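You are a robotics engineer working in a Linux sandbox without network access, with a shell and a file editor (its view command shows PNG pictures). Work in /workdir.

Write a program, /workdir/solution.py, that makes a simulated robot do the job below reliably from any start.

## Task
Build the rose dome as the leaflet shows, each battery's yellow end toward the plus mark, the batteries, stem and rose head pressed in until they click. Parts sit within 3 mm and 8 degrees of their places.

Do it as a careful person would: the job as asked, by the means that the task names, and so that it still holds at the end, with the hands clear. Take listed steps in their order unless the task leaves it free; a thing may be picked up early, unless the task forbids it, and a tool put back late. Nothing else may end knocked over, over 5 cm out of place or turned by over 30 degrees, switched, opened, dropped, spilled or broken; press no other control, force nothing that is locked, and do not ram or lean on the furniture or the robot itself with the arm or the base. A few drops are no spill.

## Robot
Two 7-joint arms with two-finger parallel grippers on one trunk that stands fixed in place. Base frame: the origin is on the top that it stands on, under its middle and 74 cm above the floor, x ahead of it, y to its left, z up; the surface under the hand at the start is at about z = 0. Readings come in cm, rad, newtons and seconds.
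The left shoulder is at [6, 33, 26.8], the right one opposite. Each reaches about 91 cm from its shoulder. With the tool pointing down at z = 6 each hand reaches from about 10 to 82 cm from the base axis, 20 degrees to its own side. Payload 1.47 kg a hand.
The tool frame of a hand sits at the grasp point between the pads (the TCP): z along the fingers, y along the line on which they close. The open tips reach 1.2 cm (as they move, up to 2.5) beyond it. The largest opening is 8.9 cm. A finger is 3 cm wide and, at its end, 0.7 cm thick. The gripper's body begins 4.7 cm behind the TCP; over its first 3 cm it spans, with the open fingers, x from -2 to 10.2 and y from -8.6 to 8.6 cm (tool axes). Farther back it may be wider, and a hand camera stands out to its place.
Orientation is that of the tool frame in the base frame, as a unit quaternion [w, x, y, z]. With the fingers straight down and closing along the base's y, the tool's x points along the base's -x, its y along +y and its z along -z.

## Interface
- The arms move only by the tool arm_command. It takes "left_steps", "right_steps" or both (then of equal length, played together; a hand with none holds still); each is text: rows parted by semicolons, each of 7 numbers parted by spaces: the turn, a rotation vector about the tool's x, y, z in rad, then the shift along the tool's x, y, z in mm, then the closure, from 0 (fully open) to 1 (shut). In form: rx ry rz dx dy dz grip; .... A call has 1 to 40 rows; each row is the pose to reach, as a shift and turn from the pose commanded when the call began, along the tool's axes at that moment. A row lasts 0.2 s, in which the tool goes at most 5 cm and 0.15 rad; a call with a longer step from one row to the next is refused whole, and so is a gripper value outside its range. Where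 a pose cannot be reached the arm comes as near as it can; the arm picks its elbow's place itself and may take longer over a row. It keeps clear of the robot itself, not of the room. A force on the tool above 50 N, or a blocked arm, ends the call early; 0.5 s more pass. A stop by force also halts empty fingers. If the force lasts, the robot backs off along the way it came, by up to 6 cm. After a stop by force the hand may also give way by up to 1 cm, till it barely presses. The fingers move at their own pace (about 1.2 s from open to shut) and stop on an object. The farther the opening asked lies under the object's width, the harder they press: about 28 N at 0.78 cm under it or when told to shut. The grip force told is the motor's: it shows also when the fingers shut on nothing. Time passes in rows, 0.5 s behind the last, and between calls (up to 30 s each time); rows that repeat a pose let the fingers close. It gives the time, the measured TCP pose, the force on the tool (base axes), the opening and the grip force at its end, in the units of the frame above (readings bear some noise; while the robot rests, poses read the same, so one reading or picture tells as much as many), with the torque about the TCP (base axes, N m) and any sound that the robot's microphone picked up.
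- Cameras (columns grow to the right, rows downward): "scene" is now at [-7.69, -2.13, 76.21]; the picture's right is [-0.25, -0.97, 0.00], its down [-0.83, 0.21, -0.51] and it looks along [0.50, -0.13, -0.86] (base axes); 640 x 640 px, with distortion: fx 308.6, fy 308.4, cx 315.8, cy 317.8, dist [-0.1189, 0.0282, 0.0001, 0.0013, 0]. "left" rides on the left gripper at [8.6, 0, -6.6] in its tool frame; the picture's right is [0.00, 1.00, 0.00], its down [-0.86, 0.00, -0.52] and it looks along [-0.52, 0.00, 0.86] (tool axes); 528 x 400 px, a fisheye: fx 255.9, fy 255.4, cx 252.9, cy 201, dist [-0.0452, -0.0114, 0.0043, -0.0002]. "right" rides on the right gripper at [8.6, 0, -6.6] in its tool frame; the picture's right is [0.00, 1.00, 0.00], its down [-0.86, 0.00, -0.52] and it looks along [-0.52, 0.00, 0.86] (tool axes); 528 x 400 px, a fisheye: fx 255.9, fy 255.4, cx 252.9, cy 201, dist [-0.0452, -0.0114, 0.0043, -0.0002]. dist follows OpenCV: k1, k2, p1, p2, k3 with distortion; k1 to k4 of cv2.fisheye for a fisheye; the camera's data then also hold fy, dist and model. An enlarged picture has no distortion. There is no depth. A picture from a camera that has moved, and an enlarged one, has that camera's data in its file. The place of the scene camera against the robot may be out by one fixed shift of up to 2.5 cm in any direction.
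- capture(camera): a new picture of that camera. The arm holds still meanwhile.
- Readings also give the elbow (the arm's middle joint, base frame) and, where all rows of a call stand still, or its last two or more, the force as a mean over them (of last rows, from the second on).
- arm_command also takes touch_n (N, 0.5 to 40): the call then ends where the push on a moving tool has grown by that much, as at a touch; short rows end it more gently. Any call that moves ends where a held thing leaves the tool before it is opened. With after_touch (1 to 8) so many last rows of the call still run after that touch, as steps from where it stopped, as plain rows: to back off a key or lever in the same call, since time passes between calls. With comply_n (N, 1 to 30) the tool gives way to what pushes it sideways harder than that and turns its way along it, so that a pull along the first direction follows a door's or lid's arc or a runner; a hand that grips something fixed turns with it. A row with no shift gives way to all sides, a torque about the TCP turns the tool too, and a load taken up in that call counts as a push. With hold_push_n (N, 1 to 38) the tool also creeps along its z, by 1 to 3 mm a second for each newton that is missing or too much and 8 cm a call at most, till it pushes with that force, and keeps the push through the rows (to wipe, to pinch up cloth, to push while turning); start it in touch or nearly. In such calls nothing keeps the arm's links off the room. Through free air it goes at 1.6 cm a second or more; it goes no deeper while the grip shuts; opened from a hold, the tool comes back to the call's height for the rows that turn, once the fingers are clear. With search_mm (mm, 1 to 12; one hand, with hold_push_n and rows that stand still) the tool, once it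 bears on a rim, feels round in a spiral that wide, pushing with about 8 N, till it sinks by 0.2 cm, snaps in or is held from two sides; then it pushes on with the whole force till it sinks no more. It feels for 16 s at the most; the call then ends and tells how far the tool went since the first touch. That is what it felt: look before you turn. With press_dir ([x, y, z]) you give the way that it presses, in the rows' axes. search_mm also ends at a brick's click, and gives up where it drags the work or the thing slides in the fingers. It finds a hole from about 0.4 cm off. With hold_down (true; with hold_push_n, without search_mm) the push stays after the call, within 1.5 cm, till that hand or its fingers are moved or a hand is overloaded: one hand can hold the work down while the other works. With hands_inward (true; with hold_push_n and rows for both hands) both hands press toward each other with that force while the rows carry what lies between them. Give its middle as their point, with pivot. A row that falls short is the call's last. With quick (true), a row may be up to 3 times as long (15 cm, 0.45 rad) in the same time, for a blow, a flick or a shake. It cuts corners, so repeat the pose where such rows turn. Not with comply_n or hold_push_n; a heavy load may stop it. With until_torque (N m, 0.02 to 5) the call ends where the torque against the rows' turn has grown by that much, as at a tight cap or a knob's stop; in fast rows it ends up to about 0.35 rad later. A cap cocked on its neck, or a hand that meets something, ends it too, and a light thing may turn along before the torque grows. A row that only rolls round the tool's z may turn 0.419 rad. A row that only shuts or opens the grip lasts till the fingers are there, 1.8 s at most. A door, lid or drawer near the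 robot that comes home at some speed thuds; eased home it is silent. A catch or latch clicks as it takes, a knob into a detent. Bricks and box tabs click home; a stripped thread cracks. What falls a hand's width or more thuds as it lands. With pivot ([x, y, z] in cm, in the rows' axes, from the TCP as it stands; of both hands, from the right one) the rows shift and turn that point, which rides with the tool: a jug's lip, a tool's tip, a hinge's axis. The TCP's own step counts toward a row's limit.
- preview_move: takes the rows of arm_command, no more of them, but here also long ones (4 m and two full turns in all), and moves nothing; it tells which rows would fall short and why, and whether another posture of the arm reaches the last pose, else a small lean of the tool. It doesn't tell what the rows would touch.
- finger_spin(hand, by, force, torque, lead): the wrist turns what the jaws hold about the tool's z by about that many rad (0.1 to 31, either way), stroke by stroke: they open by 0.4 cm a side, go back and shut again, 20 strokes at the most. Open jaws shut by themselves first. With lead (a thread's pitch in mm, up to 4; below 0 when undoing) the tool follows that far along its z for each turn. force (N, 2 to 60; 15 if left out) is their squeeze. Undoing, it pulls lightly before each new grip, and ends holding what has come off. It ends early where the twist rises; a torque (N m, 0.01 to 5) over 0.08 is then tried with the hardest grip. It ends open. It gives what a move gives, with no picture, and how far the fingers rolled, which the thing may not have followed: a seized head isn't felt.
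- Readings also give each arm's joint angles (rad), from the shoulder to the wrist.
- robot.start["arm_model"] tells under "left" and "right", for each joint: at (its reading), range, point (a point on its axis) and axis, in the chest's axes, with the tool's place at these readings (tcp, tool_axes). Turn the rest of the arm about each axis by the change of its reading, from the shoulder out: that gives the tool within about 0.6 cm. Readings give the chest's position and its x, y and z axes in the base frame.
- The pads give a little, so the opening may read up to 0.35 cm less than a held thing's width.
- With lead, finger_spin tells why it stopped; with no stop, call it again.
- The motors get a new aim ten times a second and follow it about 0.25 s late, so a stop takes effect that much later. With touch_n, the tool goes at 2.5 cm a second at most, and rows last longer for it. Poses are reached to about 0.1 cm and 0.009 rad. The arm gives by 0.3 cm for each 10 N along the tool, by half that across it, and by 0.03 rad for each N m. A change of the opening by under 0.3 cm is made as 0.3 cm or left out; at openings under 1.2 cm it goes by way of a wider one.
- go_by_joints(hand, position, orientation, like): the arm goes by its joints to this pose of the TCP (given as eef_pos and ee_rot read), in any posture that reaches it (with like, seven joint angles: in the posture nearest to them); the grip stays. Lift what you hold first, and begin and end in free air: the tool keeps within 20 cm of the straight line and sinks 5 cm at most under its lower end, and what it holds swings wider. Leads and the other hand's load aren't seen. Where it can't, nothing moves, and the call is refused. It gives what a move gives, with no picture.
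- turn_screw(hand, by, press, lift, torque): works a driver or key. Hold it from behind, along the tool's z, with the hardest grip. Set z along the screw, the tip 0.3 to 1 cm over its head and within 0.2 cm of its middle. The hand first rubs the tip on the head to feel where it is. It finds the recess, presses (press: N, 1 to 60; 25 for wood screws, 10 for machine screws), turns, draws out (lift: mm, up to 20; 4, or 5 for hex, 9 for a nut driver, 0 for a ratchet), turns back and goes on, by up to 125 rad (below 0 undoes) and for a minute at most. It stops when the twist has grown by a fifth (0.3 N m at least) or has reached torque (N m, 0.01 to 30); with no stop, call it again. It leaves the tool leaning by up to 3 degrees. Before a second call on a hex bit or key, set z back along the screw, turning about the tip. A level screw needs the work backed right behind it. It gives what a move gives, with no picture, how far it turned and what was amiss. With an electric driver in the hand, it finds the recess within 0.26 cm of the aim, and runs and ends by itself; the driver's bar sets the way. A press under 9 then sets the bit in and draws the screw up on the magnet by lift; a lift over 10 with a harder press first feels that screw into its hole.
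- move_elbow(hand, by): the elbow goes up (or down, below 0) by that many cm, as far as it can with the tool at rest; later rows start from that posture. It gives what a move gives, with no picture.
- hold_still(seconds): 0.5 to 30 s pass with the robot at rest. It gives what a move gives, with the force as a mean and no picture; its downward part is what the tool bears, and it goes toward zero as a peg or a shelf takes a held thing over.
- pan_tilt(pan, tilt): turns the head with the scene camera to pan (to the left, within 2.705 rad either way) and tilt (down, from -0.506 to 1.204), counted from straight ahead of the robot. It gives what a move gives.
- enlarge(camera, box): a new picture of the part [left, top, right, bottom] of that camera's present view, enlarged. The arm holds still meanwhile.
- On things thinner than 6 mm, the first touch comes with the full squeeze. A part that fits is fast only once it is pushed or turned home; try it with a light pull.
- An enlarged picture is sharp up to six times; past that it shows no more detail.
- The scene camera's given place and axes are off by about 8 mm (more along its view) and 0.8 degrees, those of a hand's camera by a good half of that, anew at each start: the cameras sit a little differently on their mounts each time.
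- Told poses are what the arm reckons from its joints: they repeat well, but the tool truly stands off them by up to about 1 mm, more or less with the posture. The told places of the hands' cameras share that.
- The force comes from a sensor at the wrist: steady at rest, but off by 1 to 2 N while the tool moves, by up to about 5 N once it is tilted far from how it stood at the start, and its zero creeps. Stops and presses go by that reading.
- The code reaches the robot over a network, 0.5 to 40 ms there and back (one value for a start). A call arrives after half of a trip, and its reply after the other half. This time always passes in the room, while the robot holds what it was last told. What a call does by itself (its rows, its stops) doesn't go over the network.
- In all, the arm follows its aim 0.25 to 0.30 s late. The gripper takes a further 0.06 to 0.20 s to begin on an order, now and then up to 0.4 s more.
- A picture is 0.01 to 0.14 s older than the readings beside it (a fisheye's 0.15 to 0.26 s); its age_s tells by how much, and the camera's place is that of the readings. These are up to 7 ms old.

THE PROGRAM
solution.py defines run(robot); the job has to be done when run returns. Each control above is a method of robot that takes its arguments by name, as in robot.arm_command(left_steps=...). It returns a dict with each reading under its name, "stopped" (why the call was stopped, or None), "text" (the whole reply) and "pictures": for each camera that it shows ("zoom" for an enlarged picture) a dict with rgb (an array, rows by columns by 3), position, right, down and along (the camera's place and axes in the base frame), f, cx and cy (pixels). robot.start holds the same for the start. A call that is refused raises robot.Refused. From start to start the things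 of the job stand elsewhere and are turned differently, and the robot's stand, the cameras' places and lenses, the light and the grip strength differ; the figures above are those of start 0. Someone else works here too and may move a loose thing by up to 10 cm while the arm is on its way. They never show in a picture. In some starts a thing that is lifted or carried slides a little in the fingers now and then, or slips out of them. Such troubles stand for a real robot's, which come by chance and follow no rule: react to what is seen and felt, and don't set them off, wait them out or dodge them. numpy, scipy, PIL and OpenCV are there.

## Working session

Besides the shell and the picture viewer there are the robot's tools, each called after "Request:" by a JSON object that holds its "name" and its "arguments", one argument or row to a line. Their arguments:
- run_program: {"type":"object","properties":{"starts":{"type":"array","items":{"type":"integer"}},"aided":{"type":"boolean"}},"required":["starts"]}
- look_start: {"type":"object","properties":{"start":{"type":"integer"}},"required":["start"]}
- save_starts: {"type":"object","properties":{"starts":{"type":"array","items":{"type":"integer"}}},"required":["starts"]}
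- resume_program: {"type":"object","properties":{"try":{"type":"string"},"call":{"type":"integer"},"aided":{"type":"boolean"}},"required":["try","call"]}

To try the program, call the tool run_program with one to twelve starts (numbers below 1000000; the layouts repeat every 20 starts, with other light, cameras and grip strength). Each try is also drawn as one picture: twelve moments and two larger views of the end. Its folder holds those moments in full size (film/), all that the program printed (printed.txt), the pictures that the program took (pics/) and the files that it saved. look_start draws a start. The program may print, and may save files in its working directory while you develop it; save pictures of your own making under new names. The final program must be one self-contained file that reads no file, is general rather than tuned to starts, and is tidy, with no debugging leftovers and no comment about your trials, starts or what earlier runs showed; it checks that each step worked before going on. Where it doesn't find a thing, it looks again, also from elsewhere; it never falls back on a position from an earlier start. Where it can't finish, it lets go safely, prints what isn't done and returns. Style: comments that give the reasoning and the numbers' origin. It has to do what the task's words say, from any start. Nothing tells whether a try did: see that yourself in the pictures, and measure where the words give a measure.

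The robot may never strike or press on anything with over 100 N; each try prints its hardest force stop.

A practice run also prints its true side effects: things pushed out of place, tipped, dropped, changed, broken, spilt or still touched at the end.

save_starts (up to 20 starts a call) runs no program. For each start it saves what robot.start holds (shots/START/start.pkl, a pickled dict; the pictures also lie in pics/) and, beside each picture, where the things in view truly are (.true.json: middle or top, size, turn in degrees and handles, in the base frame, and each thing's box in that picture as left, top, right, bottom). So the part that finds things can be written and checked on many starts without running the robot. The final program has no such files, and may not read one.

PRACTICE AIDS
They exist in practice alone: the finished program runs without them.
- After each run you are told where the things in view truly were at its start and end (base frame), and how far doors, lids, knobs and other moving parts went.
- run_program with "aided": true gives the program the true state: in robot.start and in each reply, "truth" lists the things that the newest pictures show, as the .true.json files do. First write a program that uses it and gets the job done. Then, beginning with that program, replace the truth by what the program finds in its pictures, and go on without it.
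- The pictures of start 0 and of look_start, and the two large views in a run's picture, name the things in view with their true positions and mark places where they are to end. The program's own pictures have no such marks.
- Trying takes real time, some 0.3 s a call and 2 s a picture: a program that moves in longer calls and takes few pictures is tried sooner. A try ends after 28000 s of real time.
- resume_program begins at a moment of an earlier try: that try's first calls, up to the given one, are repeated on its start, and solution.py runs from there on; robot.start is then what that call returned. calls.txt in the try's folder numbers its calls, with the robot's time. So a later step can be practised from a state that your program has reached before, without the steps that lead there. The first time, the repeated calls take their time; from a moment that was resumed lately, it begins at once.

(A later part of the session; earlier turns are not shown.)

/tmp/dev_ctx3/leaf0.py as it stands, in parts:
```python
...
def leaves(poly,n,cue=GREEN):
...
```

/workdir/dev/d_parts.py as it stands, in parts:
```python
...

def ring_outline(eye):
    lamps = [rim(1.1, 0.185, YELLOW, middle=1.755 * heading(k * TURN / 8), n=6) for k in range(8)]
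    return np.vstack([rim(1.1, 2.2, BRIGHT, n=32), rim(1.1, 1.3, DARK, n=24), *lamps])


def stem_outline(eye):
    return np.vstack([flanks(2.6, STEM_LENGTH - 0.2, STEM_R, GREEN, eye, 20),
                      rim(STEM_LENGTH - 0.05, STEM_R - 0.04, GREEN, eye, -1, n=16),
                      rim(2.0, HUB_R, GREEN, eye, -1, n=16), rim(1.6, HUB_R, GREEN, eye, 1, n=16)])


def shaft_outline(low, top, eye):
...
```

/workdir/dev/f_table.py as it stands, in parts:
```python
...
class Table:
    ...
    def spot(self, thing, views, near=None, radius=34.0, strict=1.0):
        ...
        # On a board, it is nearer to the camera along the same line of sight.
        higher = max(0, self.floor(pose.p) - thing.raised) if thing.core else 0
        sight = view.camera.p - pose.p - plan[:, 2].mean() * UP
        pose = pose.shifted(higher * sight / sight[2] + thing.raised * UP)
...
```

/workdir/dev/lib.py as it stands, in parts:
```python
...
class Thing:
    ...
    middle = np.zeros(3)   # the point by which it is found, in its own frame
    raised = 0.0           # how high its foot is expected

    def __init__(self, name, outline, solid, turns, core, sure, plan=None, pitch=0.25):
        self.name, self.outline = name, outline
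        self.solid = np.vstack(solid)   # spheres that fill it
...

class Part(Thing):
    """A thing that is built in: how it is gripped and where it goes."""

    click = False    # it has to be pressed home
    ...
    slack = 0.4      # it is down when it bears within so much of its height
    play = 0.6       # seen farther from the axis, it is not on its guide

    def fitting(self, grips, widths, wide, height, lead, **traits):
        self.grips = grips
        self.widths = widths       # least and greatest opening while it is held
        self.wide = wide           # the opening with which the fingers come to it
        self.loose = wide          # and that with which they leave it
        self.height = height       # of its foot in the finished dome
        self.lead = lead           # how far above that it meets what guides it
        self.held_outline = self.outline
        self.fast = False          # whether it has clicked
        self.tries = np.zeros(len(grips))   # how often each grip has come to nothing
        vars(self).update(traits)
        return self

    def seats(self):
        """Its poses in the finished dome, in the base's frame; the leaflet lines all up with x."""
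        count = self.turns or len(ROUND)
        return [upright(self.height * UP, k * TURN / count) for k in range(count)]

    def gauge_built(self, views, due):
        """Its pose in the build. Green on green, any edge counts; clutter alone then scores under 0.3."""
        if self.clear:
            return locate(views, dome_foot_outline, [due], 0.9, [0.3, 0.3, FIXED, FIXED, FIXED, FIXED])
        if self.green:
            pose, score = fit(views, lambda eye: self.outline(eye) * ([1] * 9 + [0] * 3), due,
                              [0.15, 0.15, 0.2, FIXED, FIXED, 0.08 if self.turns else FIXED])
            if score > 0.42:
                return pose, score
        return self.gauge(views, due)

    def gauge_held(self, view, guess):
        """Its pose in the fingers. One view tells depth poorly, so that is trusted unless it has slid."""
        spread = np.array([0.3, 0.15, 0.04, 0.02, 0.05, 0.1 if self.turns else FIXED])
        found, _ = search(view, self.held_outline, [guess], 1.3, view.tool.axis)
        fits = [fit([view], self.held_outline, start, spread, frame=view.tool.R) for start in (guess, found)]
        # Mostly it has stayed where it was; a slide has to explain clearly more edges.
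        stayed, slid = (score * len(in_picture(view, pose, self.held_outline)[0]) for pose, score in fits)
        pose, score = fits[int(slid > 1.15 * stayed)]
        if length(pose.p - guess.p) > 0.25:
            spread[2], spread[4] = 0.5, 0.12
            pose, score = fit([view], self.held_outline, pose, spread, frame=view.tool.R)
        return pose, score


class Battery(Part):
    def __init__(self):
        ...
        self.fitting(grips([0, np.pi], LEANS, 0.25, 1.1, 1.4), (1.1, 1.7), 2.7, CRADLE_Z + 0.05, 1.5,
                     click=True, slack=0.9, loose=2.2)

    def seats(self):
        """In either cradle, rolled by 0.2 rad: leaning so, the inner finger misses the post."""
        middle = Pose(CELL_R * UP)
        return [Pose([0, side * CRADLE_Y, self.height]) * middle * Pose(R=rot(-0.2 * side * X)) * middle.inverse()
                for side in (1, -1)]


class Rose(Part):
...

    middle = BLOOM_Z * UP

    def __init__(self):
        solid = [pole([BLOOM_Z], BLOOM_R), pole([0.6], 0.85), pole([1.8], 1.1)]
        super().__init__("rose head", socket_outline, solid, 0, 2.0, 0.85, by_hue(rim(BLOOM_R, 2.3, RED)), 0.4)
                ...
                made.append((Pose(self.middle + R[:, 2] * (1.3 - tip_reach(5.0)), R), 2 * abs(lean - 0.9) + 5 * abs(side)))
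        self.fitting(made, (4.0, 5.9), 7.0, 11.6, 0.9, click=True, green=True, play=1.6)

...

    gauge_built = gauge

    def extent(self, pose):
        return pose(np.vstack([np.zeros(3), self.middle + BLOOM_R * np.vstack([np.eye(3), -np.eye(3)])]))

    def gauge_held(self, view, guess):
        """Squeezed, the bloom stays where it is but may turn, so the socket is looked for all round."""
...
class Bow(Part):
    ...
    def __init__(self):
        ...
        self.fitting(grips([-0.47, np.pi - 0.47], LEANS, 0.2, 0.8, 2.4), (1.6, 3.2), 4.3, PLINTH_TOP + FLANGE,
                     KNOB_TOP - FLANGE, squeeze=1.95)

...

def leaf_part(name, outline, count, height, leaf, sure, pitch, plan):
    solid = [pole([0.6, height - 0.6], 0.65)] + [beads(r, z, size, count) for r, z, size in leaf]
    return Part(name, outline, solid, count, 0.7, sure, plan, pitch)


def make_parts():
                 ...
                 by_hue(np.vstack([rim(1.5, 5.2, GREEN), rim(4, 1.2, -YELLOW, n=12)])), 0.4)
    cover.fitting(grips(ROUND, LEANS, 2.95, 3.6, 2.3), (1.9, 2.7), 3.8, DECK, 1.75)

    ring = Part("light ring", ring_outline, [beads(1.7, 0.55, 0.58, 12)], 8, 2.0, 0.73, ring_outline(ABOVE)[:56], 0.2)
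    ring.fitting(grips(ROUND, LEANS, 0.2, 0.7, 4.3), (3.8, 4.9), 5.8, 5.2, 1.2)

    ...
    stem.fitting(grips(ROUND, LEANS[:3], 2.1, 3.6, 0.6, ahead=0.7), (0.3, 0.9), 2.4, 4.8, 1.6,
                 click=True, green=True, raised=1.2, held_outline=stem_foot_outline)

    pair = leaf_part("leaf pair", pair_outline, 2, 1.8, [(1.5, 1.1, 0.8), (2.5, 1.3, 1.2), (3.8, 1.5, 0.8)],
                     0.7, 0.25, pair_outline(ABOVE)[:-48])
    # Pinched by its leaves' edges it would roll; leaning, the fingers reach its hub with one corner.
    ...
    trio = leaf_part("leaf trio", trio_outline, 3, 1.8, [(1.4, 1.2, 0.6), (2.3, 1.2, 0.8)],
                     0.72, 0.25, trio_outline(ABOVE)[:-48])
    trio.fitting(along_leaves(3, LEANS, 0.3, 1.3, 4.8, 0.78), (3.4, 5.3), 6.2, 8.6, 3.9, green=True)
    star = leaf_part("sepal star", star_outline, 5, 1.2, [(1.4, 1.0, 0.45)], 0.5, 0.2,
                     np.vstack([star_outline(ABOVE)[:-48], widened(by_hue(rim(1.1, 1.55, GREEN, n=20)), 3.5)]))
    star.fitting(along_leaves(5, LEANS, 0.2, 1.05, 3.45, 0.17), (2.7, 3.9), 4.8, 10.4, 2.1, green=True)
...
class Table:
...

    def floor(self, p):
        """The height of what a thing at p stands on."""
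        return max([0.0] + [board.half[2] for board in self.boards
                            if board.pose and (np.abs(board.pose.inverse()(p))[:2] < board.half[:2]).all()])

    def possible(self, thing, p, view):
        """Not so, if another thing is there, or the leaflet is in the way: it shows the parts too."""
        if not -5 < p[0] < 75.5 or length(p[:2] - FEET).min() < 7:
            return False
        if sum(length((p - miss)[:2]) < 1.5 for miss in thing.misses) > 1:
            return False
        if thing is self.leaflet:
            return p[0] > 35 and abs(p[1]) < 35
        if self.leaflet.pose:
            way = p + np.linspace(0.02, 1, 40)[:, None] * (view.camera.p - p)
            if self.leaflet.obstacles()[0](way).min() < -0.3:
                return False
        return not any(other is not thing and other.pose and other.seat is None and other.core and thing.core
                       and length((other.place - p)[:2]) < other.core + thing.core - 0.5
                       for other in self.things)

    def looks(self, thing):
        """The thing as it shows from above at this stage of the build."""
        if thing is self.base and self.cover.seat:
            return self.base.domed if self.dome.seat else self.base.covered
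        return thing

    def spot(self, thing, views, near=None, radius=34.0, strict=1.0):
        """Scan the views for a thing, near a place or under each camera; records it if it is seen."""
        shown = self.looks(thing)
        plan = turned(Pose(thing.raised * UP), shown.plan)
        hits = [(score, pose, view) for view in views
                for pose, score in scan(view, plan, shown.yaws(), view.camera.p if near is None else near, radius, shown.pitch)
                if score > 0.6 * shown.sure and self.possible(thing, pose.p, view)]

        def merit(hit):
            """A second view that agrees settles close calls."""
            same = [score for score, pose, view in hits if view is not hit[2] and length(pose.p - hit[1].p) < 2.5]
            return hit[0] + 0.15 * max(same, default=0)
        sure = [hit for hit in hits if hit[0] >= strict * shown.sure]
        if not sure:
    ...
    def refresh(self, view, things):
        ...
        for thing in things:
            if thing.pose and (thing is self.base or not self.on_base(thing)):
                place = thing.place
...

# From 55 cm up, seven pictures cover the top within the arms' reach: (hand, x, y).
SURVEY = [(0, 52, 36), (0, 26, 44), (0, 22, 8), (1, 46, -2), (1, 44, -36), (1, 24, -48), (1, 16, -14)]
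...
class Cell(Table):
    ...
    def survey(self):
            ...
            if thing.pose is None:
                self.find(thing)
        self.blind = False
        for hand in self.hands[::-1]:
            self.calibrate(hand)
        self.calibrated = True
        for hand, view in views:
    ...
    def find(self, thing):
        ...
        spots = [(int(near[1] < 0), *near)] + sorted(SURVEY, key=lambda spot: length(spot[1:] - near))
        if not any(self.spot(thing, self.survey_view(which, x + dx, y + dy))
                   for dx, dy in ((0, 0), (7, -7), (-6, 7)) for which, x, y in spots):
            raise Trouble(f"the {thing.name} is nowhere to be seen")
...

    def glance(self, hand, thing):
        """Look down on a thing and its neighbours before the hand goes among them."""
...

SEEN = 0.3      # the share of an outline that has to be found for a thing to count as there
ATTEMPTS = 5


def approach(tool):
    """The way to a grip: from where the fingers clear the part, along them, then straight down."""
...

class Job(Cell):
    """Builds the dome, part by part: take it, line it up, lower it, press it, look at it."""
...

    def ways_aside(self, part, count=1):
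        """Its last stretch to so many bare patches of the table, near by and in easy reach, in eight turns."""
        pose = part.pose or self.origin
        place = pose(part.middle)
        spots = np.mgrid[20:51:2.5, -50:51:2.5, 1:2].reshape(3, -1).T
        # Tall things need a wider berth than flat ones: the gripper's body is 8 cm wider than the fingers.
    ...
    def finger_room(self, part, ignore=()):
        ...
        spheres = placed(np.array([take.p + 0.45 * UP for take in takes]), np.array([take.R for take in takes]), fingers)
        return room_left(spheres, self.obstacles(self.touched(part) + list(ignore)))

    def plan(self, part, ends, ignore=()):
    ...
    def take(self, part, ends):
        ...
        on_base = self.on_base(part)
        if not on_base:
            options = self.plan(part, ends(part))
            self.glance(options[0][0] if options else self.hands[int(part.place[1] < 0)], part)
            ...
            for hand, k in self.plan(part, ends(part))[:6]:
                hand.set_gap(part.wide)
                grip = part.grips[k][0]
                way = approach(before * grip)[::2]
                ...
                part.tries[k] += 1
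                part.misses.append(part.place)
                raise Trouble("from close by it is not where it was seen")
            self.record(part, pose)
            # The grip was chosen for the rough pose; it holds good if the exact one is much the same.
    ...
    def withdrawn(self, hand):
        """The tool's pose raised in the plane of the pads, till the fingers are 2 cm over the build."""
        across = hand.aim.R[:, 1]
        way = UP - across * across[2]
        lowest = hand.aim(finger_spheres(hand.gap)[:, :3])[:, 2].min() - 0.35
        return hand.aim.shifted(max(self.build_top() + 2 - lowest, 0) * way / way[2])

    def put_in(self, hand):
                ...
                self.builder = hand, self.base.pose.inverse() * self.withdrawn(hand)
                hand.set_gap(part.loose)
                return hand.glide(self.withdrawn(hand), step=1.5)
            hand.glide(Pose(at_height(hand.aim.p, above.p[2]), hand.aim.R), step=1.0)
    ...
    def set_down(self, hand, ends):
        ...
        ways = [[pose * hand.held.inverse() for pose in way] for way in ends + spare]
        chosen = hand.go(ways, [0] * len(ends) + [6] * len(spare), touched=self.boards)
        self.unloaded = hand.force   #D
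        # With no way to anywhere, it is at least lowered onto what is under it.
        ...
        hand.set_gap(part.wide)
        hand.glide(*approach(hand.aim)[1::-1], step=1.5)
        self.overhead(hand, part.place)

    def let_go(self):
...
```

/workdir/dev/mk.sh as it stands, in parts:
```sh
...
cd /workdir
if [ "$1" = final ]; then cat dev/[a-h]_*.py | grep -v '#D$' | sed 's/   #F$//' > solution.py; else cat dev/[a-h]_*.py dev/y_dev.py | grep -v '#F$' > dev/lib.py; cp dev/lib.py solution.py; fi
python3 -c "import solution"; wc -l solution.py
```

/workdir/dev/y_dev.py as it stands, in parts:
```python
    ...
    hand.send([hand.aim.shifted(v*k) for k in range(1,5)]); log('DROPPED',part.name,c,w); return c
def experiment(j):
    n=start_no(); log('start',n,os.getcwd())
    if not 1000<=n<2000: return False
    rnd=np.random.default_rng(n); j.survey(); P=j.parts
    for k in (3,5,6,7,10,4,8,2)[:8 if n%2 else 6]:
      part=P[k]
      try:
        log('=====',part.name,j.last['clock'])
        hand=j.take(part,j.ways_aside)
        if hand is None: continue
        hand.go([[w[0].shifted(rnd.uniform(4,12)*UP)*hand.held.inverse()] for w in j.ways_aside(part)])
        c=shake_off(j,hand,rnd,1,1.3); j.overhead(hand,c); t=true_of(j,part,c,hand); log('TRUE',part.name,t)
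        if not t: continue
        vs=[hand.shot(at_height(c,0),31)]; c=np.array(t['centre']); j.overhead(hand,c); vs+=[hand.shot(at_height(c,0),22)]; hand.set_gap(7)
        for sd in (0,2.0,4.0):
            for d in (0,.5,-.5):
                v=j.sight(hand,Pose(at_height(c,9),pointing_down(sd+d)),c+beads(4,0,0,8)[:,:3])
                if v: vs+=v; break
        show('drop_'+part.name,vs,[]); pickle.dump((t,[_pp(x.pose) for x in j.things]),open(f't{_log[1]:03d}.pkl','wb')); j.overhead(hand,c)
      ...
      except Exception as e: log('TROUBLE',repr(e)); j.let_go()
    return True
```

```bash
cd /workdir; cat dev/ed.py; sed -n 1,22p dev/a_geom.py; grep -n -A8 "def pointing_down" dev/a_geom.py; grep -n -A4 "def turned" dev/a_geom.py; cat > /tmp/e1.py <<'EOF'
import sys; sys.path.insert(0,'dev'); from ed import *
# ---- outlines
cut('d_parts.py','def ring_outline(eye):','def stem_outline(eye):','''def ring_outline(eye):
    """The face that shows, with the lamps if that is the top. Seen edge on, light and shade may be any way round."""
    top, edge_on = eye[2] > 0.55, abs(eye[2]) < 0.5 * length(eye[:2])
    rows = [rim(1.1 * top, 2.2, ANY if edge_on else BRIGHT, n=32), rim(1.1 * top, 1.3, ANY if edge_on else DARK, n=24)]
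    rows += [rim(1.1, 0.185, YELLOW, middle=1.755 * heading(k * TURN / 8), n=6) for k in range(8) if top]
    if edge_on:
        rows += [rim(1.1 - 1.1 * top, 2.2, ANY, eye, 1, n=32), flanks(0, 1.1, 2.2, ANY, eye, 4)]
    return np.vstack(rows)


''')
EOF
python3 /tmp/e1.py; grep -n -B3 -A14 "def ring_outline" dev/d_parts.py
```

```text
def sub(f,a,b):
    f='/workdir/dev/'+f; s=open(f).read(); assert s.count(a)==1,(f,s.count(a),a); open(f,'w').write(s.replace(a,b))
def cut(f,a,b,new):
    f='/workdir/dev/'+f; s=open(f).read(); i=s.index(a); j=s.index(b,i+1) if b else len(s); open(f,'w').write(s[:i]+new+s[j:])
from copy import copy
from functools import cached_property, partial

import cv2
import numpy as np
from scipy import ndimage
from scipy.optimize import least_squares
from scipy.sparse.csgraph import dijkstra
from scipy.spatial.transform import Rotation

# ---------------------------------------------------------------- geometry

X, Y, UP = np.eye(3)
TURN = 2 * np.pi


class Trouble(Exception):
    """A step did not work out; the text says what was seen or felt."""


class Lost(Trouble):
    """A thing is not where it should be, and has to be looked for."""
78:def pointing_down(camera_side, lean=0.0):
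79-    """Tool axes: fingers down, the camera on the side with this bearing.
80-
81-    With lean > 0 the hand leans toward the camera, which then looks more level.
82-    """
83-    return axes_from(-UP, np.cross(-UP, heading(camera_side))) @ rot(-lean * Y)
84-
85-
86-class Pose:
104:    def turned(self, by, about):
105-        """Turned by this rotation vector about a point."""
106-        return Pose(about, rot(by)) * self.shifted(-about)
107-
108-    def toward(self, other, share):
75-    return np.vstack([rim(POST_TOP, 0.43, DARK, n=24), rim(POST_TOP, POST_R - 0.04, BRIGHT, n=24)])
76-
77-
78:def ring_outline(eye):
79-    """The face that shows, with the lamps if that is the top. Seen edge on, light and shade may be any way round."""
80-    top, edge_on = eye[2] > 0.55, abs(eye[2]) < 0.5 * length(eye[:2])
81-    rows = [rim(1.1 * top, 2.2, ANY if edge_on else BRIGHT, n=32), rim(1.1 * top, 1.3, ANY if edge_on else DARK, n=24)]
82-    rows += [rim(1.1, 0.185, YELLOW, middle=1.755 * heading(k * TURN / 8), n=6) for k in range(8) if top]
83-    if edge_on:
84-        rows += [rim(1.1 - 1.1 * top, 2.2, ANY, eye, 1, n=32), flanks(0, 1.1, 2.2, ANY, eye, 4)]
85-    return np.vstack(rows)
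86-
87-
88-def stem_outline(eye):
89-    return np.vstack([flanks(2.6, STEM_LENGTH - 0.2, STEM_R, GREEN, eye, 20),
90-                      rim(STEM_LENGTH - 0.05, STEM_R - 0.04, GREEN, eye, -1, n=16),
91-                      rim(2.0, HUB_R, GREEN, eye, -1, n=16), rim(1.6, HUB_R, GREEN, eye, 1, n=16)])
92-
```

```bash
cd /workdir; cat > /tmp/e2.py <<'EOF'
import sys; sys.path.insert(0,'dev'); from ed import *
E='e_things.py'
sub(E,'''    raised = 0.0           # how high its foot is expected
''','''    raised = 0.0           # how high its foot is expected
    rests = ()             # the ways in which it may lie after a fall: (tilt, bearing of the tilt's axis) in degrees
    askew = False          # it lies so that the scan does not know it
''')
sub(E,'''class Part(Thing):
    """A thing that is built in: how it is gripped and where it goes."""
''','''def from_below(sides, depth, width):
    """Grips that reach so far up from a part's foot, at the leans that leave the gripper clear of the table."""
    over = Pose(R=rot(np.pi * X))
    # The more it leans, the farther the hand can turn the other way.
    return [(over * grip, cost) for lean, cost in ((-1.0, 0), (0.55, 0), (-0.85, 3), (0.4, 3))
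            for grip, _ in grips(sides, [lean], -depth, -depth / 2, width)]


class Part(Thing):
    """A thing that is built in: how it is gripped and where it goes."""
''')
sub(E,'''    play = 0.6       # seen farther from the axis, it is not on its guide

    def fitting(self, grips, widths, wide, height, lead, **traits):
        self.grips = grips
        self.widths = widths       # least and greatest opening while it is held
        self.wide = wide           # the opening with which the fingers come to it
        self.loose = wide          # and that with which they leave it
''','''    play = 0.6       # seen farther from the axis, it is not on its guide
    tint = GREEN     # how it stands out from the table
    spare = None     # grips, widths and opening for when it lies overturned

    def fitting(self, grips, widths, wide, height, lead, **traits):
        self.usual = grips, widths, wide
        self.hold_by(self.usual)
        self.loose = wide          # the opening with which the fingers leave it in the build
''')
sub(E,'''        self.tries = np.zeros(len(grips))   # how often each grip has come to nothing
        vars(self).update(traits)
        return self
''','''        vars(self).update(traits)
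        return self

    def hold_by(self, hold):
        """Use these grips, the least and greatest opening while they hold, and the opening with which they come."""
        self.grips, self.widths, self.wide = hold
        self.overturned = hold is self.spare
        self.tries = np.zeros(len(self.grips))   # how often each grip has come to nothing

    @property
    def askew(self):
        return self.pose.tilt > 0.25

    def gauge_resting(self, views, place):
        """Its pose near place, whichever way up it lies; it may also lean on something by some 25 degrees."""
        def attempt(tilt, bearing):
            rest = Pose(R=rot(np.radians(tilt) * heading(np.radians(bearing))))
            rest = rest.shifted(-at_height(rest(self.solid[:, :3].mean(0)), self.lowest(rest)))
            yaws = np.arange(0, TURN if tilt % 180 else TURN / (self.turns or 50), 0.13)
            guess = max((upright(place, yaw) * rest for yaw in yaws),
                        key=lambda guess: sum(search(view, self.outline, [guess], 4.5)[1] for view in views[::2]))
            pose, _ = locate(views, self.outline, [guess], 4.5, [0.3, 0.3, 0.5, 0.15, 0.15, 0.15])
            pose, score = fit(views, self.outline, pose, [0.3, 0.3, 0.3, 0.15, 0.15, 0.15])
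            log("  rest", tilt, bearing, "%.2f" % score, "tilt %.0f" % np.degrees(pose.tilt))   #D
            # Upside down, much of the outline is the same; what counts is how many edges are explained.
            return (score - 0.3) * sum(len(in_picture(view, pose, self.outline)[0]) for view in views), pose, score

        found = [attempt(*rest) for rest in self.rests]
        if max(score for *_, score in found) < 0.45:
            found += [attempt(self.rests[0][0] + 25, bearing) for bearing in (90, -90, 0)]
        return max(found, key=lambda one: one[0])[1:]
''')
sub(E,'''click=True, slack=0.9, loose=2.2)

    def seats(self):
        """In either cradle, rolled by 0.2 rad: leaning so, the inner finger misses the post."""
        middle = Pose(CELL_R * UP)
        return [Pose([0, side * CRADLE_Y, self.height]) * middle * Pose(R=rot(-0.2 * side * X)) * middle.inverse()
                for side in (1, -1)]
''','''click=True, slack=0.9, loose=2.2, rests=[(0, 0)])

    def rolled(self, pose, post=None):
        """The same pose with the grips on top; beside the post they lean by 0.2 rad, so that the inner finger misses it."""
        along, middle = pose.R[:, 0], pose(CELL_R * UP)
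        across = unit(np.cross(UP, along))
        roll = 0 if post is None else -0.2 * np.sign(across @ (middle - post))
        return Pose(middle, axes_from(np.cross(along, across), across) @ rot(roll * X)) * Pose(-CELL_R * UP)

    def seats(self):
        return [self.rolled(Pose([0, side * CRADLE_Y, self.height]), np.zeros(3)) for side in (1, -1)]
''')
sub(E,'''    middle = BLOOM_Z * UP

''','''    middle = BLOOM_Z * UP
    askew = False

''')
sub(E,'''click=True, green=True, play=1.6)''','''click=True, green=True, play=1.6, tint=RED, rests=[(75, 0)])''')
sub(E,'''    gauge_built = gauge

''','''    gauge_built = gauge

    def gauge_resting(self, views, place):
        return self.gauge(views, self.lying(place + BLOOM_R * UP + BLOOM_Z * X, place + BLOOM_R * UP))

''')
sub(E,'''KNOB_TOP - FLANGE, squeeze=1.95)''','''KNOB_TOP - FLANGE, squeeze=1.95, tint=RED, rests=[(0, 0), (180, 0), (144, 0)])
        self.spare = from_below([np.pi / 2, -np.pi / 2], 0.45, 2.4), *self.usual[1:]''')
sub(E,'''def leaf_part(name, outline, count, height, leaf, sure, pitch, plan):
    solid = [pole([0.6, height - 0.6], 0.65)] + [beads(r, z, size, count) for r, z, size in leaf]
    return Part(name, outline, solid, count, 0.7, sure, plan, pitch)
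''','''def leaf_part(name, outline, count, height, leaf, sure, pitch, plan, on_side):
    """on_side: its tilt when it lies on its hub's foot and two leaves."""
    solid = [pole([0.6, height - 0.6], 0.65)] + [beads(r, z, size, count) for r, z, size in leaf]
    part = Part(name, outline, solid, count, 0.7, sure, plan, pitch)
    gaps = (np.arange(count) + 0.5) * TURN / count   # between its leaves
    part.rests = [(0, 0), (180, 0), (on_side, np.degrees(gaps[0]) - 90)]
    part.spare = from_below(np.r_[gaps, gaps + np.pi], 0.75, 1.3), (1.0, 1.7), 2.7
    return part
''')
sub(E,'''3.8, DECK, 1.75)''','''3.8, DECK, 1.75, rests=[(0, 0)])''')
sub(E,'''(3.8, 4.9), 5.8, 5.2, 1.2)''','''(3.8, 4.9), 5.8, 5.2, 1.2, tint=BRIGHT, rests=[(0, 0), (180, 0), (90, 0)])
    ring.spare = from_below(ROUND, 1.0, 4.3), *ring.usual[1:]''')
sub(E,'''click=True, green=True, raised=1.2, held_outline=stem_foot_outline)
''','''click=True, green=True, raised=1.2, held_outline=stem_foot_outline, rests=[(94, 0), (0, 0)])
    # Lying, it is pinched with the fingers' lower corner 0.15 cm over the table, and the other one clear of its collar.
    pinches = [(pointing_down(side + np.pi * (lean < 0), lean), side, lean) for side in ROUND for lean in (1.05, 1.2, -1.2, -1.35)]
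    stem.spare = [(Pose(5 * UP - 0.3 * heading(side) + R @ [np.sign(lean) * -FINGER_HALF, 0, -tip_reach(0.6)], R),
                   6 * (1.35 - abs(lean))) for R, side, lean in pinches], *stem.usual[1:]
''')
sub(E,'''pair_outline(ABOVE)[:-48])''','''pair_outline(ABOVE)[:-48], 71)''')
sub(E,'''trio_outline(ABOVE)[:-48])''','''trio_outline(ABOVE)[:-48], 51)''')
sub(E,'''n=20)), 3.5)]))''','''n=20)), 3.5)]), 49)''')

F='f_table.py'
cut(F,'    def floor(self, p):','    def looks(self, thing):','''    def floor(self, p):
        """The height of what a thing at p stands on."""
        tops = [board.half[2] for board in self.boards
                if board.pose and (np.abs(board.pose.inverse()(p))[:2] < board.half[:2]).all()]
        if self.base.pose:
            out = length((p - self.base.place)[:2])
            tops += [top for radius, top in ((PLINTH_R, PLINTH_TOP), (5.3, DECK + 2.4 * bool(self.cover.seat))) if out < radius]
        return max(tops, default=0.0)

    def plausible(self, thing, p, view):
        """Not so out of reach, where it was looked for in vain, or with the leaflet in the way: it shows the parts too."""
        if not -5 < p[0] < 75.5 or length(p[:2] - FEET).min() < 7:
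            return False
        if sum(length((p - miss)[:2]) < 1.5 for miss in thing.misses) > 1:
            return False
        if thing is self.leaflet:
            return p[0] > 35 and abs(p[1]) < 35
        way = p + np.linspace(0.02, 1, 40)[:, None] * (view.camera.p - p)
        return not self.leaflet.pose or self.leaflet.obstacles()[0](way).min() > -0.3

    def vacant(self, thing, p):
        return not any(other is not thing and other.pose and other.seat is None and other.core and thing.core
                       and length((other.place - p)[:2]) < other.core + thing.core - 0.5
                       for other in self.things)

    def strays(self, part, view):
        """The places of patches of the part's colour that no other part explains."""
        tint = view.shades @ part.tint
        marked = np.uint8(ndimage.binary_opening(tint - np.median(tint) > 0.3))
        for other in self.parts:
            if other is not part and other.pose and not other.clear and (other.tint is part.tint or other is self.rose):
                for *middle, radius in other.spheres(other.pose):
                    at = view.pixels(np.array(middle))
                    cv2.circle(marked, (int(at[0]), int(at[1])), int((radius + 0.8) * view.scale(middle)), 0, -1)
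        _, _, stats, middles = cv2.connectedComponentsWithStats(cv2.dilate(marked, np.ones((3, 3))))
        # Lying on edge it shows about a tenth of the disc that it would fill.
        disc, places = np.pi * (part.solid[:, 3] + length(part.solid[:, :3] - part.solid[:, :3].mean(0))).max() ** 2, []
        for area, ray in zip(stats[1:, cv2.CC_STAT_AREA], view.rays(middles[1:])):
            place = view.camera.p
            for height in (1.0, None):
                place = view.camera.p + ray * ((height or self.floor(place) + 1) - view.camera.p[2]) / ray[2]
            if 0.04 < area / view.scale(place) ** 2 / disc < 1.5 and view.shows(place) and self.plausible(part, place, view):
                places.append(place)
        return places

''')
sub(F,'self.possible(thing, pose.p, view)]','self.plausible(thing, pose.p, view) and self.vacant(thing, pose.p)]')
sub(F,'if thing.pose and (thing is self.base or not self.on_base(thing)):',
 'if thing.pose and not thing.askew and (thing is self.base or self.vacant(thing, thing.place)):')

G='g_cell.py'
sub(G,'''        if not any(self.spot(thing, self.survey_view(which, x + dx, y + dy))
''','''        look = self.pick_out if thing.rests and self.calibrated else self.spot
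        if not any(look(thing, self.survey_view(which, x + dx, y + dy))
''')
sub(G,'''    def glance(self, hand, thing):''','''    def pick_out(self, part, views):
        """Look for a part that may have fallen: the likeliest places in the views are looked at from close by."""
        near = part.last_place
        places = [part.place] if self.spot(part, views) else []
        self.record(part, None)
        part.last_place = near
        places += [place for view in views for place in self.strays(part, view)]
        log("places", np.array(places))   #D
        for place in sorted(places, key=lambda place: length((place - near)[:2]))[:4]:
            if all(length((place - miss)[:2]) > 1.5 for miss in part.misses) and self.size_up(part, place):
                return True
        return False

    def size_up(self, part, place):
        """See from four sides how the part lies near place, and record that; False if it is not there."""
        place = at_height(place, self.floor(place))
        points, views = place + beads(5, 1, 0, 8)[:, :3], []
        for hand in self.hands[::1 if place[1] > 0 else -1]:
            hand.set_gap(7)
            for side in bearing(place - hand.chain.shoulder) + np.array([1, -1, 0, 2, -2, np.pi]):
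                if len(views) < 4:
                    views += self.sight(hand, Pose(place + 9 * UP, pointing_down(side)), points) or []
            if views:
                break
        pose, score = part.gauge_resting(views, place) if views else (None, 0)
        if views: show("rest_" + part.name, views, [(pose, part.outline)])   #D
        if views: log("size up", part.name, pose.p, "tilt %.0f score %.2f" % (np.degrees(pose.tilt), score))   #D
        if score < SEEN:
            part.misses.append(place)
            return False
        self.record(part, pose)
        if isinstance(part, Battery):
            part.pose = part.rolled(pose, self.base.place if self.on_base(part) else None)
        part.hold_by(part.spare if part.spare and pose.tilt > (0.6 if part is self.stem else 1.9) else part.usual)
        return True

    def glance(self, hand, thing):''')
sub(G,'''# From 55 cm up''','''SEEN = 0.3   # the share of an outline that has to be found for a thing to count as there
# From 55 cm up''')

H='h_job.py'
sub(H,'''SEEN = 0.3      # the share of an outline that has to be found for a thing to count as there
ATTEMPTS = 5
''','''ATTEMPTS = 7
''')
cut(H,'def approach(tool):','class Job(Cell):','''def rising(tool):
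    """The way up by 1 cm in the plane of the pads."""
    across = tool.R[:, 1]
    way = UP - across * across[2]
    return way / way[2]


def approach(tool):
    """The way to a grip: from where the fingers clear the part, along them, then down between them."""
    over = tool.shifted(2 * rising(tool))
    return [over.shifted(-5.2 * tool.axis), over, tool]


''')
sub(H,'''        across = hand.aim.R[:, 1]
        way = UP - across * across[2]
        lowest''','''        lowest''')
sub(H,'max(self.build_top() + 2 - lowest, 0) * way / way[2])','max(self.build_top() + 2 - lowest, 0) * rising(hand.aim))')
sub(H,'''                    self.find(thing)
            hand = self.take(part, self.ways_in)
''','''                    self.find(thing)
            if part not in (self.stem, self.rose):   # those two are taken as they lie
                self.stand_up(part)
            hand = self.take(part, self.ways_in)
''')
sub(H,'''    def ways_aside(self, part, count=1):
        """Its last stretch to so many bare patches of the table, near by and in easy reach, in eight turns."""
        pose = part.pose or self.origin
        place = pose(part.middle)
''','''    def ways_aside(self, part, count=1, R=None):
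        """Its last stretch to so many bare patches of the table, near by and in easy reach, in eight turns.

        It comes to lie as it lay before, or else with the axes R.
        """
        pose = part.pose or self.origin
        pose = pose if R is None else Pose(pose.p, R)
        place = pose(part.middle)
''')
sub(H,'''        return room_left(spheres, self.obstacles(self.touched(part) + list(ignore)))
''','''        room = room_left(spheres, self.obstacles(self.touched(part) + list(ignore)))
        return np.where((spheres[..., 2] - spheres[..., 3]).min(1) - 0.45 > self.floor(part.place) - 0.3 * (not part.askew), room, -1)
''')
sub(H,'''        if not on_base:
            options''','''        scanned = not part.askew and self.vacant(part, part.place)
        if scanned:
            options''')
sub(H,'''                hand.set_gap(part.wide)
                grip =''','''                hand.set_gap(part.loose if on_base and not part.overturned else part.wide)
                grip =''')
sub(H,'''                part.misses.append(part.place)
                raise Trouble("from close by it is not where it was seen")
''','''                part.misses.append(part.place)
                raise Trouble("from close by it is not where it was seen") if scanned else Lost(part)
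''')
sub(H,'''                hand.set_gap(part.loose)
''','''                part.hold_by(part.usual)
                hand.set_gap(part.loose)
''')
sub(H,'''        chosen = hand.go(ways, [0] * len(ends) + [6] * len(spare), touched=self.boards)
''','''        costs = [20 * way[-1].tilt + 6 * (way in spare) for way in ends + spare]
        chosen = hand.go(ways, costs, touched=self.boards)
''')
sub(H,'''        hand.glide(*approach(hand.aim)[1::-1], step=1.5)
        self.overhead(hand, part.place)
''','''        hand.glide(approach(hand.aim)[0], step=1.5)
        self.overhead(hand, part.place)

    def stand_up(self, part):
        """Bring a fallen part back on its foot: from upside down onto its side, and from there upright."""
        for _ in range(6):
            if part.pose.tilt < 0.6:
                return
            if part.overturned:
                self.turn_over(part)
            else:
                self.tip_over(part)
            self.find(part)
        raise Trouble("it does not come to stand on its foot")

    def turn_over(self, part):
        """Take it by its foot, lean the hand over as far as it goes, and set it down; its weight does the rest."""
        hand = self.take(part, self.ways_aside)
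        if hand is None:
            raise Trouble("no hand has room to turn it over")
        leans = (-1.15, -1.0, -0.85) if hand.held.R[0, 2] * hand.held.R[2, 2] > 0 else (0.7, 0.55, 0.4)
        self.set_down(hand, [way for lean in leans for way in self.ways_aside(part, 2, pointing_down(0, lean) @ hand.held.R)])
        log("turned over", np.degrees(part.pose.tilt), part.pose.p)   #D

    def tip_over(self, part):
        """Stroke the top of a part that lies on its side toward its foot, with the fingers' edges."""
        way, points = -heading(bearing(part.pose.axis)), part.extent(part.pose)
        top, floor = points[points[:, 2].argmax()], self.floor(part.place)
        aside = (top - part.pose.p) @ np.cross(UP, way)
        gap = max(2 * abs(aside) - 0.7, 0)
        # The tips pass over it once it stands; 2.5 cm take it well past its balance.
        height = floor + max(part.extent(Pose())[:, 2].max() + 0.15, 0.75 * (top[2] - floor))
        touch = at_height(top - aside * np.cross(UP, way), height + tip_reach(gap)) - FINGER_HALF * way
        start, end = touch - 1.5 * way, touch + 2.5 * way
        ways = [[Pose(p, pointing_down(bearing(side))) for p in (start + 6 * UP, start, end)] for side in (way, -way)]
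        self.record(part, None)
        for hand in self.hands[::1 if top[1] > 0 else -1]:
            self.park(hand.other)
            hand.set_gap(gap)
            chosen = hand.go(ways, need=0.3)
            if chosen is not None:
                hand.follow(ways[chosen][1:], step=0.3, touch_n=3)
                log("tipped", gap, height, hand.pose.p - end)   #D
                return hand.glide(hand.aim.shifted(6 * UP))
        raise Trouble("no hand has room to tip it upright")
''')
EOF
python3 /tmp/e2.py && dev/mk.sh && cat > /tmp/str.py <<'EOF'
import sys,glob,pickle
sys.path.insert(0,'/workdir/dev')
from lib import *
for f in sorted(glob.glob('/workdir/runs/038_start*/t0*.pkl')):
    t,poses=pickle.load(open(f,'rb')); nm=t['name'].split()[-1]
    T=Table(); P={p.name.split()[-1]:p for p in T.parts}; part=P[nm]
    things=T.things
    gone=len(things)-len(poses)
    done=[P[k] for k in ('ring','pair','trio','star','bow','stem','head','cover')]; done=done[:done.index(part)]
    if gone!=len(done): continue
    for x,p in zip([x for x in things if x not in done],poses): x.pose=p and Pose(*p)
    part.pose=None
    v=load(sorted(glob.glob(f[:-8]+'v'+f[-7:-4]+'_drop*.pkl'))[0]); c=np.array(t['centre'])
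    pl=sorted(T.strays(part,v),key=lambda p:length((p-c)[:2]))
    print(f[23:-4],nm,t['tilt'],len(pl),[round(float(length((p-c)[:2])),1) for p in pl[:5]])
EOF
python3 /tmp/str.py
```

```text
2459 solution.py
1007/t007 ring 0 5 [31.0, 31.5, 33.7, 34.7, 35.7]
1007/t010 pair 71 6 [0.1, 35.3, 46.3, 57.4, 69.3]
1007/t013 trio 0 7 [0.6, 5.2, 17.5, 23.8, 24.6]
1007/t016 star 0 9 [0.3, 14.8, 17.3, 19.6, 22.3]
1007/t019 bow 144 3 [0.7, 68.8, 75.3]
1007/t022 stem 94 10 [1.9, 13.4, 16.0, 16.1, 18.5]
1007/t025 head 77 3 [0.9, 30.8, 46.2]
1007/t028 cover 0 3 [0.4, 26.7, 38.7]
1008/t007 ring 90 4 [0.9, 17.8, 26.7, 29.5]
1008/t010 pair 71 6 [0.1, 44.6, 46.9, 48.8, 49.9]
1008/t013 trio 0 7 [0.5, 31.3, 43.3, 53.2, 54.6]
1008/t016 star 178 4 [0.4, 21.9, 38.9, 59.8]
1008/t019 bow 0 3 [0.2, 65.1, 65.5]
1008/t022 stem 94 5 [0.5, 14.2, 25.7, 26.3, 30.0]
1013/t008 ring 0 0 []
1013/t011 pair 178 2 [0.2, 25.3]
1013/t014 trio 0 4 [54.5, 60.5, 64.8, 67.1]
1013/t017 star 178 3 [0.1, 48.7, 54.0]
1013/t020 bow 0 4 [0.3, 35.8, 43.7, 52.3]
1016/t008 ring 0 6 [24.4, 32.4, 34.7, 36.8, 41.6]
1016/t011 pair 178 6 [0.2, 35.2, 50.1, 51.6, 52.6]
1016/t014 trio 0 5 [0.6, 35.4, 37.7, 40.2, 46.6]
1016/t017 star 178 2 [0.2, 7.5]
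```

```bash
cd /workdir; cat > /tmp/e3.py <<'EOF'
import sys; sys.path.insert(0,'dev'); from ed import *
E='e_things.py'
cut(E,'def from_below(','class Part(Thing):','''def from_below(ups, depth, width):
    """Grips that reach so far up from a part's foot and lean toward one of the sides that may then be turned up."""
    over = Pose(R=rot(np.pi * X))
    # Over the table the hand can lean by 0.65 rad toward its camera, and by 1.1 rad away from it.
    return [(over * grip, 8 * (2.2 - abs(lean) - (1.1 if lean > 0 else 0.65)))
            for lean in (1.1, 0.8, 0.55, 0.4, -0.85, -1.0, -1.4)
            for grip, _ in grips(np.pi * (lean < 0) - np.array(ups), [lean], -depth, -depth / 2, width)]


''')
sub(E,'from_below(np.r_[gaps, gaps + np.pi], 0.75, 1.3)','from_below(gaps + np.pi, 0.75, 1.3)')
sub(E,'0.45, 2.4), *self.usual[1:]','0.45, 2.4), self.widths, 3.8')
sub('f_table.py','if thing.core else 0\n','if thing.core and thing is not self.base else 0\n')
sub('g_cell.py','''        for place in sorted(places, key=lambda place: length((place - near)[:2]))[:4]:
            if all(length((place - miss)[:2]) > 1.5 for miss in part.misses) and self.size_up(part, place):
                return True
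        return False
''','''        return any(self.size_up(part, place) for place in sorted(places, key=lambda place: length((place - near)[:2]))[:3])
''')
sub('h_job.py','hand.held.R[0, 2] * hand.held.R[2, 2] > 0','hand.held.axis[0] > 0')
cut('y_dev.py','def experiment(j):',None,'''def experiment(j):
    import traceback
    n=start_no(); log('start',n,os.getcwd())
    if not 1000<=n<2000: return False
    rnd=np.random.default_rng(n); j.survey(); P=j.parts
    def truth(part,hand):
        t=true_of(j,part,part.last_place,hand); log('TRUE',part.name,t and (t['centre'],t['tilt'])); return t
    f0=j.find
    def find(part):
        try: f0(part)
        finally: truth(part,j.hands[int(part.last_place[1]<0)])
    j.find=find
    for k in [(5,7,10,4),(6,3,5,4),(10,7,6,3),(3,10,4,5)][n//100%4]:
      part=P[k]
      try:
        log('=====',part.name,j.last['clock'])
        for _ in range(3):
            hand=j.take(part,j.ways_aside)
            if hand is None: log('TROUBLE no take'); break
            hand.go([[w[0].shifted(rnd.uniform(4,12)*UP)*hand.held.inverse()] for w in j.ways_aside(part,3) if abs(w[0].p[1])<42])
            c=shake_off(j,hand,rnd,1,1.5); j.let_go(); j.find(part)
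            if part.pose.tilt>.6: break
        for _ in range(3):
            try:
                j.let_go()
                if part.pose is None: j.find(part)
                if part is j.stem:
                    j.build_in(part); truth(part,j.builder[0])
                else: j.stand_up(part)
                log('TROUBLE none: RECOVERED',part.name); break
            except Trouble as e:
                log('TROUBLE',repr(e))
                if isinstance(e,Lost): j.record(part,None)
      except Exception as e: log('TROUBLE',traceback.format_exc()[-600:]); j.let_go()
    return True
''')
EOF
python3 /tmp/e3.py && dev/mk.sh && python3 dev/fake.py 3 2>&1 | tail -3 | cut -c1-200
```

```text
2470 solution.py
    x, finest = np.zeros(6), 1.0 / min(view.scale(guess.p) for view in views)
                                       ^^^^^^^^^^
AttributeError: 'V' object has no attribute 'scale'
```

Request:
{"name": "run_program", "arguments": {
  "starts": [1008,1113],
  "aided": true
}}

```text
start 1008: the program ran to its end; ended at 6458 s after 2680 calls; force stops 4, the hardest at 107 N; side effects: none; picture: runs/048_start1008/film.png
truly, at the start (base frame, cm): marble dome base middle [37.1, 5.5, 3.2], turned 0.0 degrees; moss cover middle [15.7, -17.6, 2.0], turned 173.0 degrees; light ring middle [31.1, 31.8, 0.6], turned -12.0 degrees; large leaf pair middle [28.6, 39.5, 0.9], turned -180.0 degrees; small leaf trio middle [50.3, 33.0, 1.9], turned 12.0 degrees; sepal star middle [28.1, 19.5, 0.6], turned -150.0 degrees; clear dome middle [46.9, -32.9, 10.4], turned 84.0 degrees; satin bow middle [30.9, -27.7, 1.4], turned -34.0 degrees; battery middle [22.7, -2.4, 0.7], turned 111.0 degrees; battery middle [26.7, 25.3, 0.7], turned -167.0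 degrees; rose stem middle [50.0, 43.4, 5.1], turned -95.0 degrees; silk rose head middle [8.7, 12.0, 2.0], turned 88.0 degrees; leaflet middle [58.4, 0.0, 13.3], turned -90.0 degrees; peg board middle [45.2, 35.3, 1.4], turned -95.0 degrees; battery rest middle [16.8, 9.5, 0.6], turned -60.0 degrees
truly, at the end (base frame, cm): marble dome base middle [37.1, 5.5, 3.2], turned 0.0 degrees; moss cover middle [15.7, -17.6, 2.0], turned 173.0 degrees; light ring middle [30.1, -47.2, 2.1], turned 180.0 degrees; large leaf pair middle [28.5, 40.2, 0.9], turned -173.0 degrees; small leaf trio middle [11.9, 23.9, 0.9], turned 114.0 degrees; sepal star middle [42.2, -42.6, 0.6], turned 125.0 degrees; clear dome middle [46.9, -32.9, 10.4], turned 84.0 degrees; satin bow middle [28.4, -22.8, 1.4], turned -8.0 degrees; battery middle [22.7, -2.4, 0.7], turned 111.0 degrees; battery middle [26.7, 25.3, 0.7], turned -167.0 degrees; rose stem middle [50.0, 43.4, 5.1], turned -95.0 degrees; silk rose head middle [8.7, 12.0, 2.0], turned 88.0 degrees
Not built in: battery, battery, moss cover, light ring, stem, leaf pair, leaf trio, sepal star, rose head, dome, bow.

start 1113: the program ran to its end; ended at 3193 s after 1619 calls; force stops 0; side effects: none; picture: runs/048_start1113/film.png
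truly, at the start (base frame, cm): marble dome base middle [36.9, -10.9, 3.2], turned 173.0 degrees; moss cover middle [11.8, -13.3, 2.0], turned 29.0 degrees; light ring middle [55.3, 23.8, 0.6], turned 51.0 degrees; large leaf pair middle [24.6, 38.0, 0.9], turned 131.0 degrees; small leaf trio middle [30.1, 26.6, 1.9], turned -60.0 degrees; sepal star middle [63.7, 31.2, 0.6], turned 20.0 degrees; clear dome middle [56.5, -32.5, 10.4], turned 104.0 degrees; satin bow middle [37.5, -38.4, 1.4], turned 18.0 degrees; battery middle [23.2, -9.9, 0.7], turned -36.0 degrees; battery middle [26.3, 6.6, 0.7], turned -41.0 degrees; rose stem middle [43.6, 41.2, 5.1], turned -101.0 degrees; silk rose head middle [50.3, 13.3, 2.0], turned 109.0 degrees; battery rest middle [28.3, 14.5, 0.6], turned -90.0 degrees; peg board middle [38.0, 33.7, 1.4], turned -101.0 degrees; leaflet middle [66.6, -2.3, 13.3], turned -92.0 degrees
truly, at the end (base frame, cm): marble dome base middle [36.9, -10.9, 3.2], turned 173.0 degrees; moss cover middle [11.8, -13.3, 2.0], turned 29.0 degrees; light ring middle [39.7, 4.8, 2.1], turned -135.0 degrees; large leaf pair middle [23.9, -45.2, 1.0], turned 6.0 degrees; small leaf trio middle [30.0, 26.5, 1.9], turned -60.0 degrees; sepal star middle [63.7, 31.2, 0.6], turned 20.0 degrees; clear dome middle [56.5, -32.5, 10.4], turned 104.0 degrees; satin bow middle [41.9, -49.0, 1.4], turned -27.0 degrees; battery middle [23.2, -9.9, 0.7], turned -36.0 degrees; battery middle [26.3, 6.6, 0.7], turned -41.0 degrees; rose stem middle [52.8, -13.4, 0.5], turned 77.0 degrees; silk rose head middle [50.3, 13.3, 2.0], turned 109.0 degrees
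Not built in: battery, battery, moss cover, light ring, stem, leaf pair, leaf trio, sepal star, rose head, dome, bow.
```

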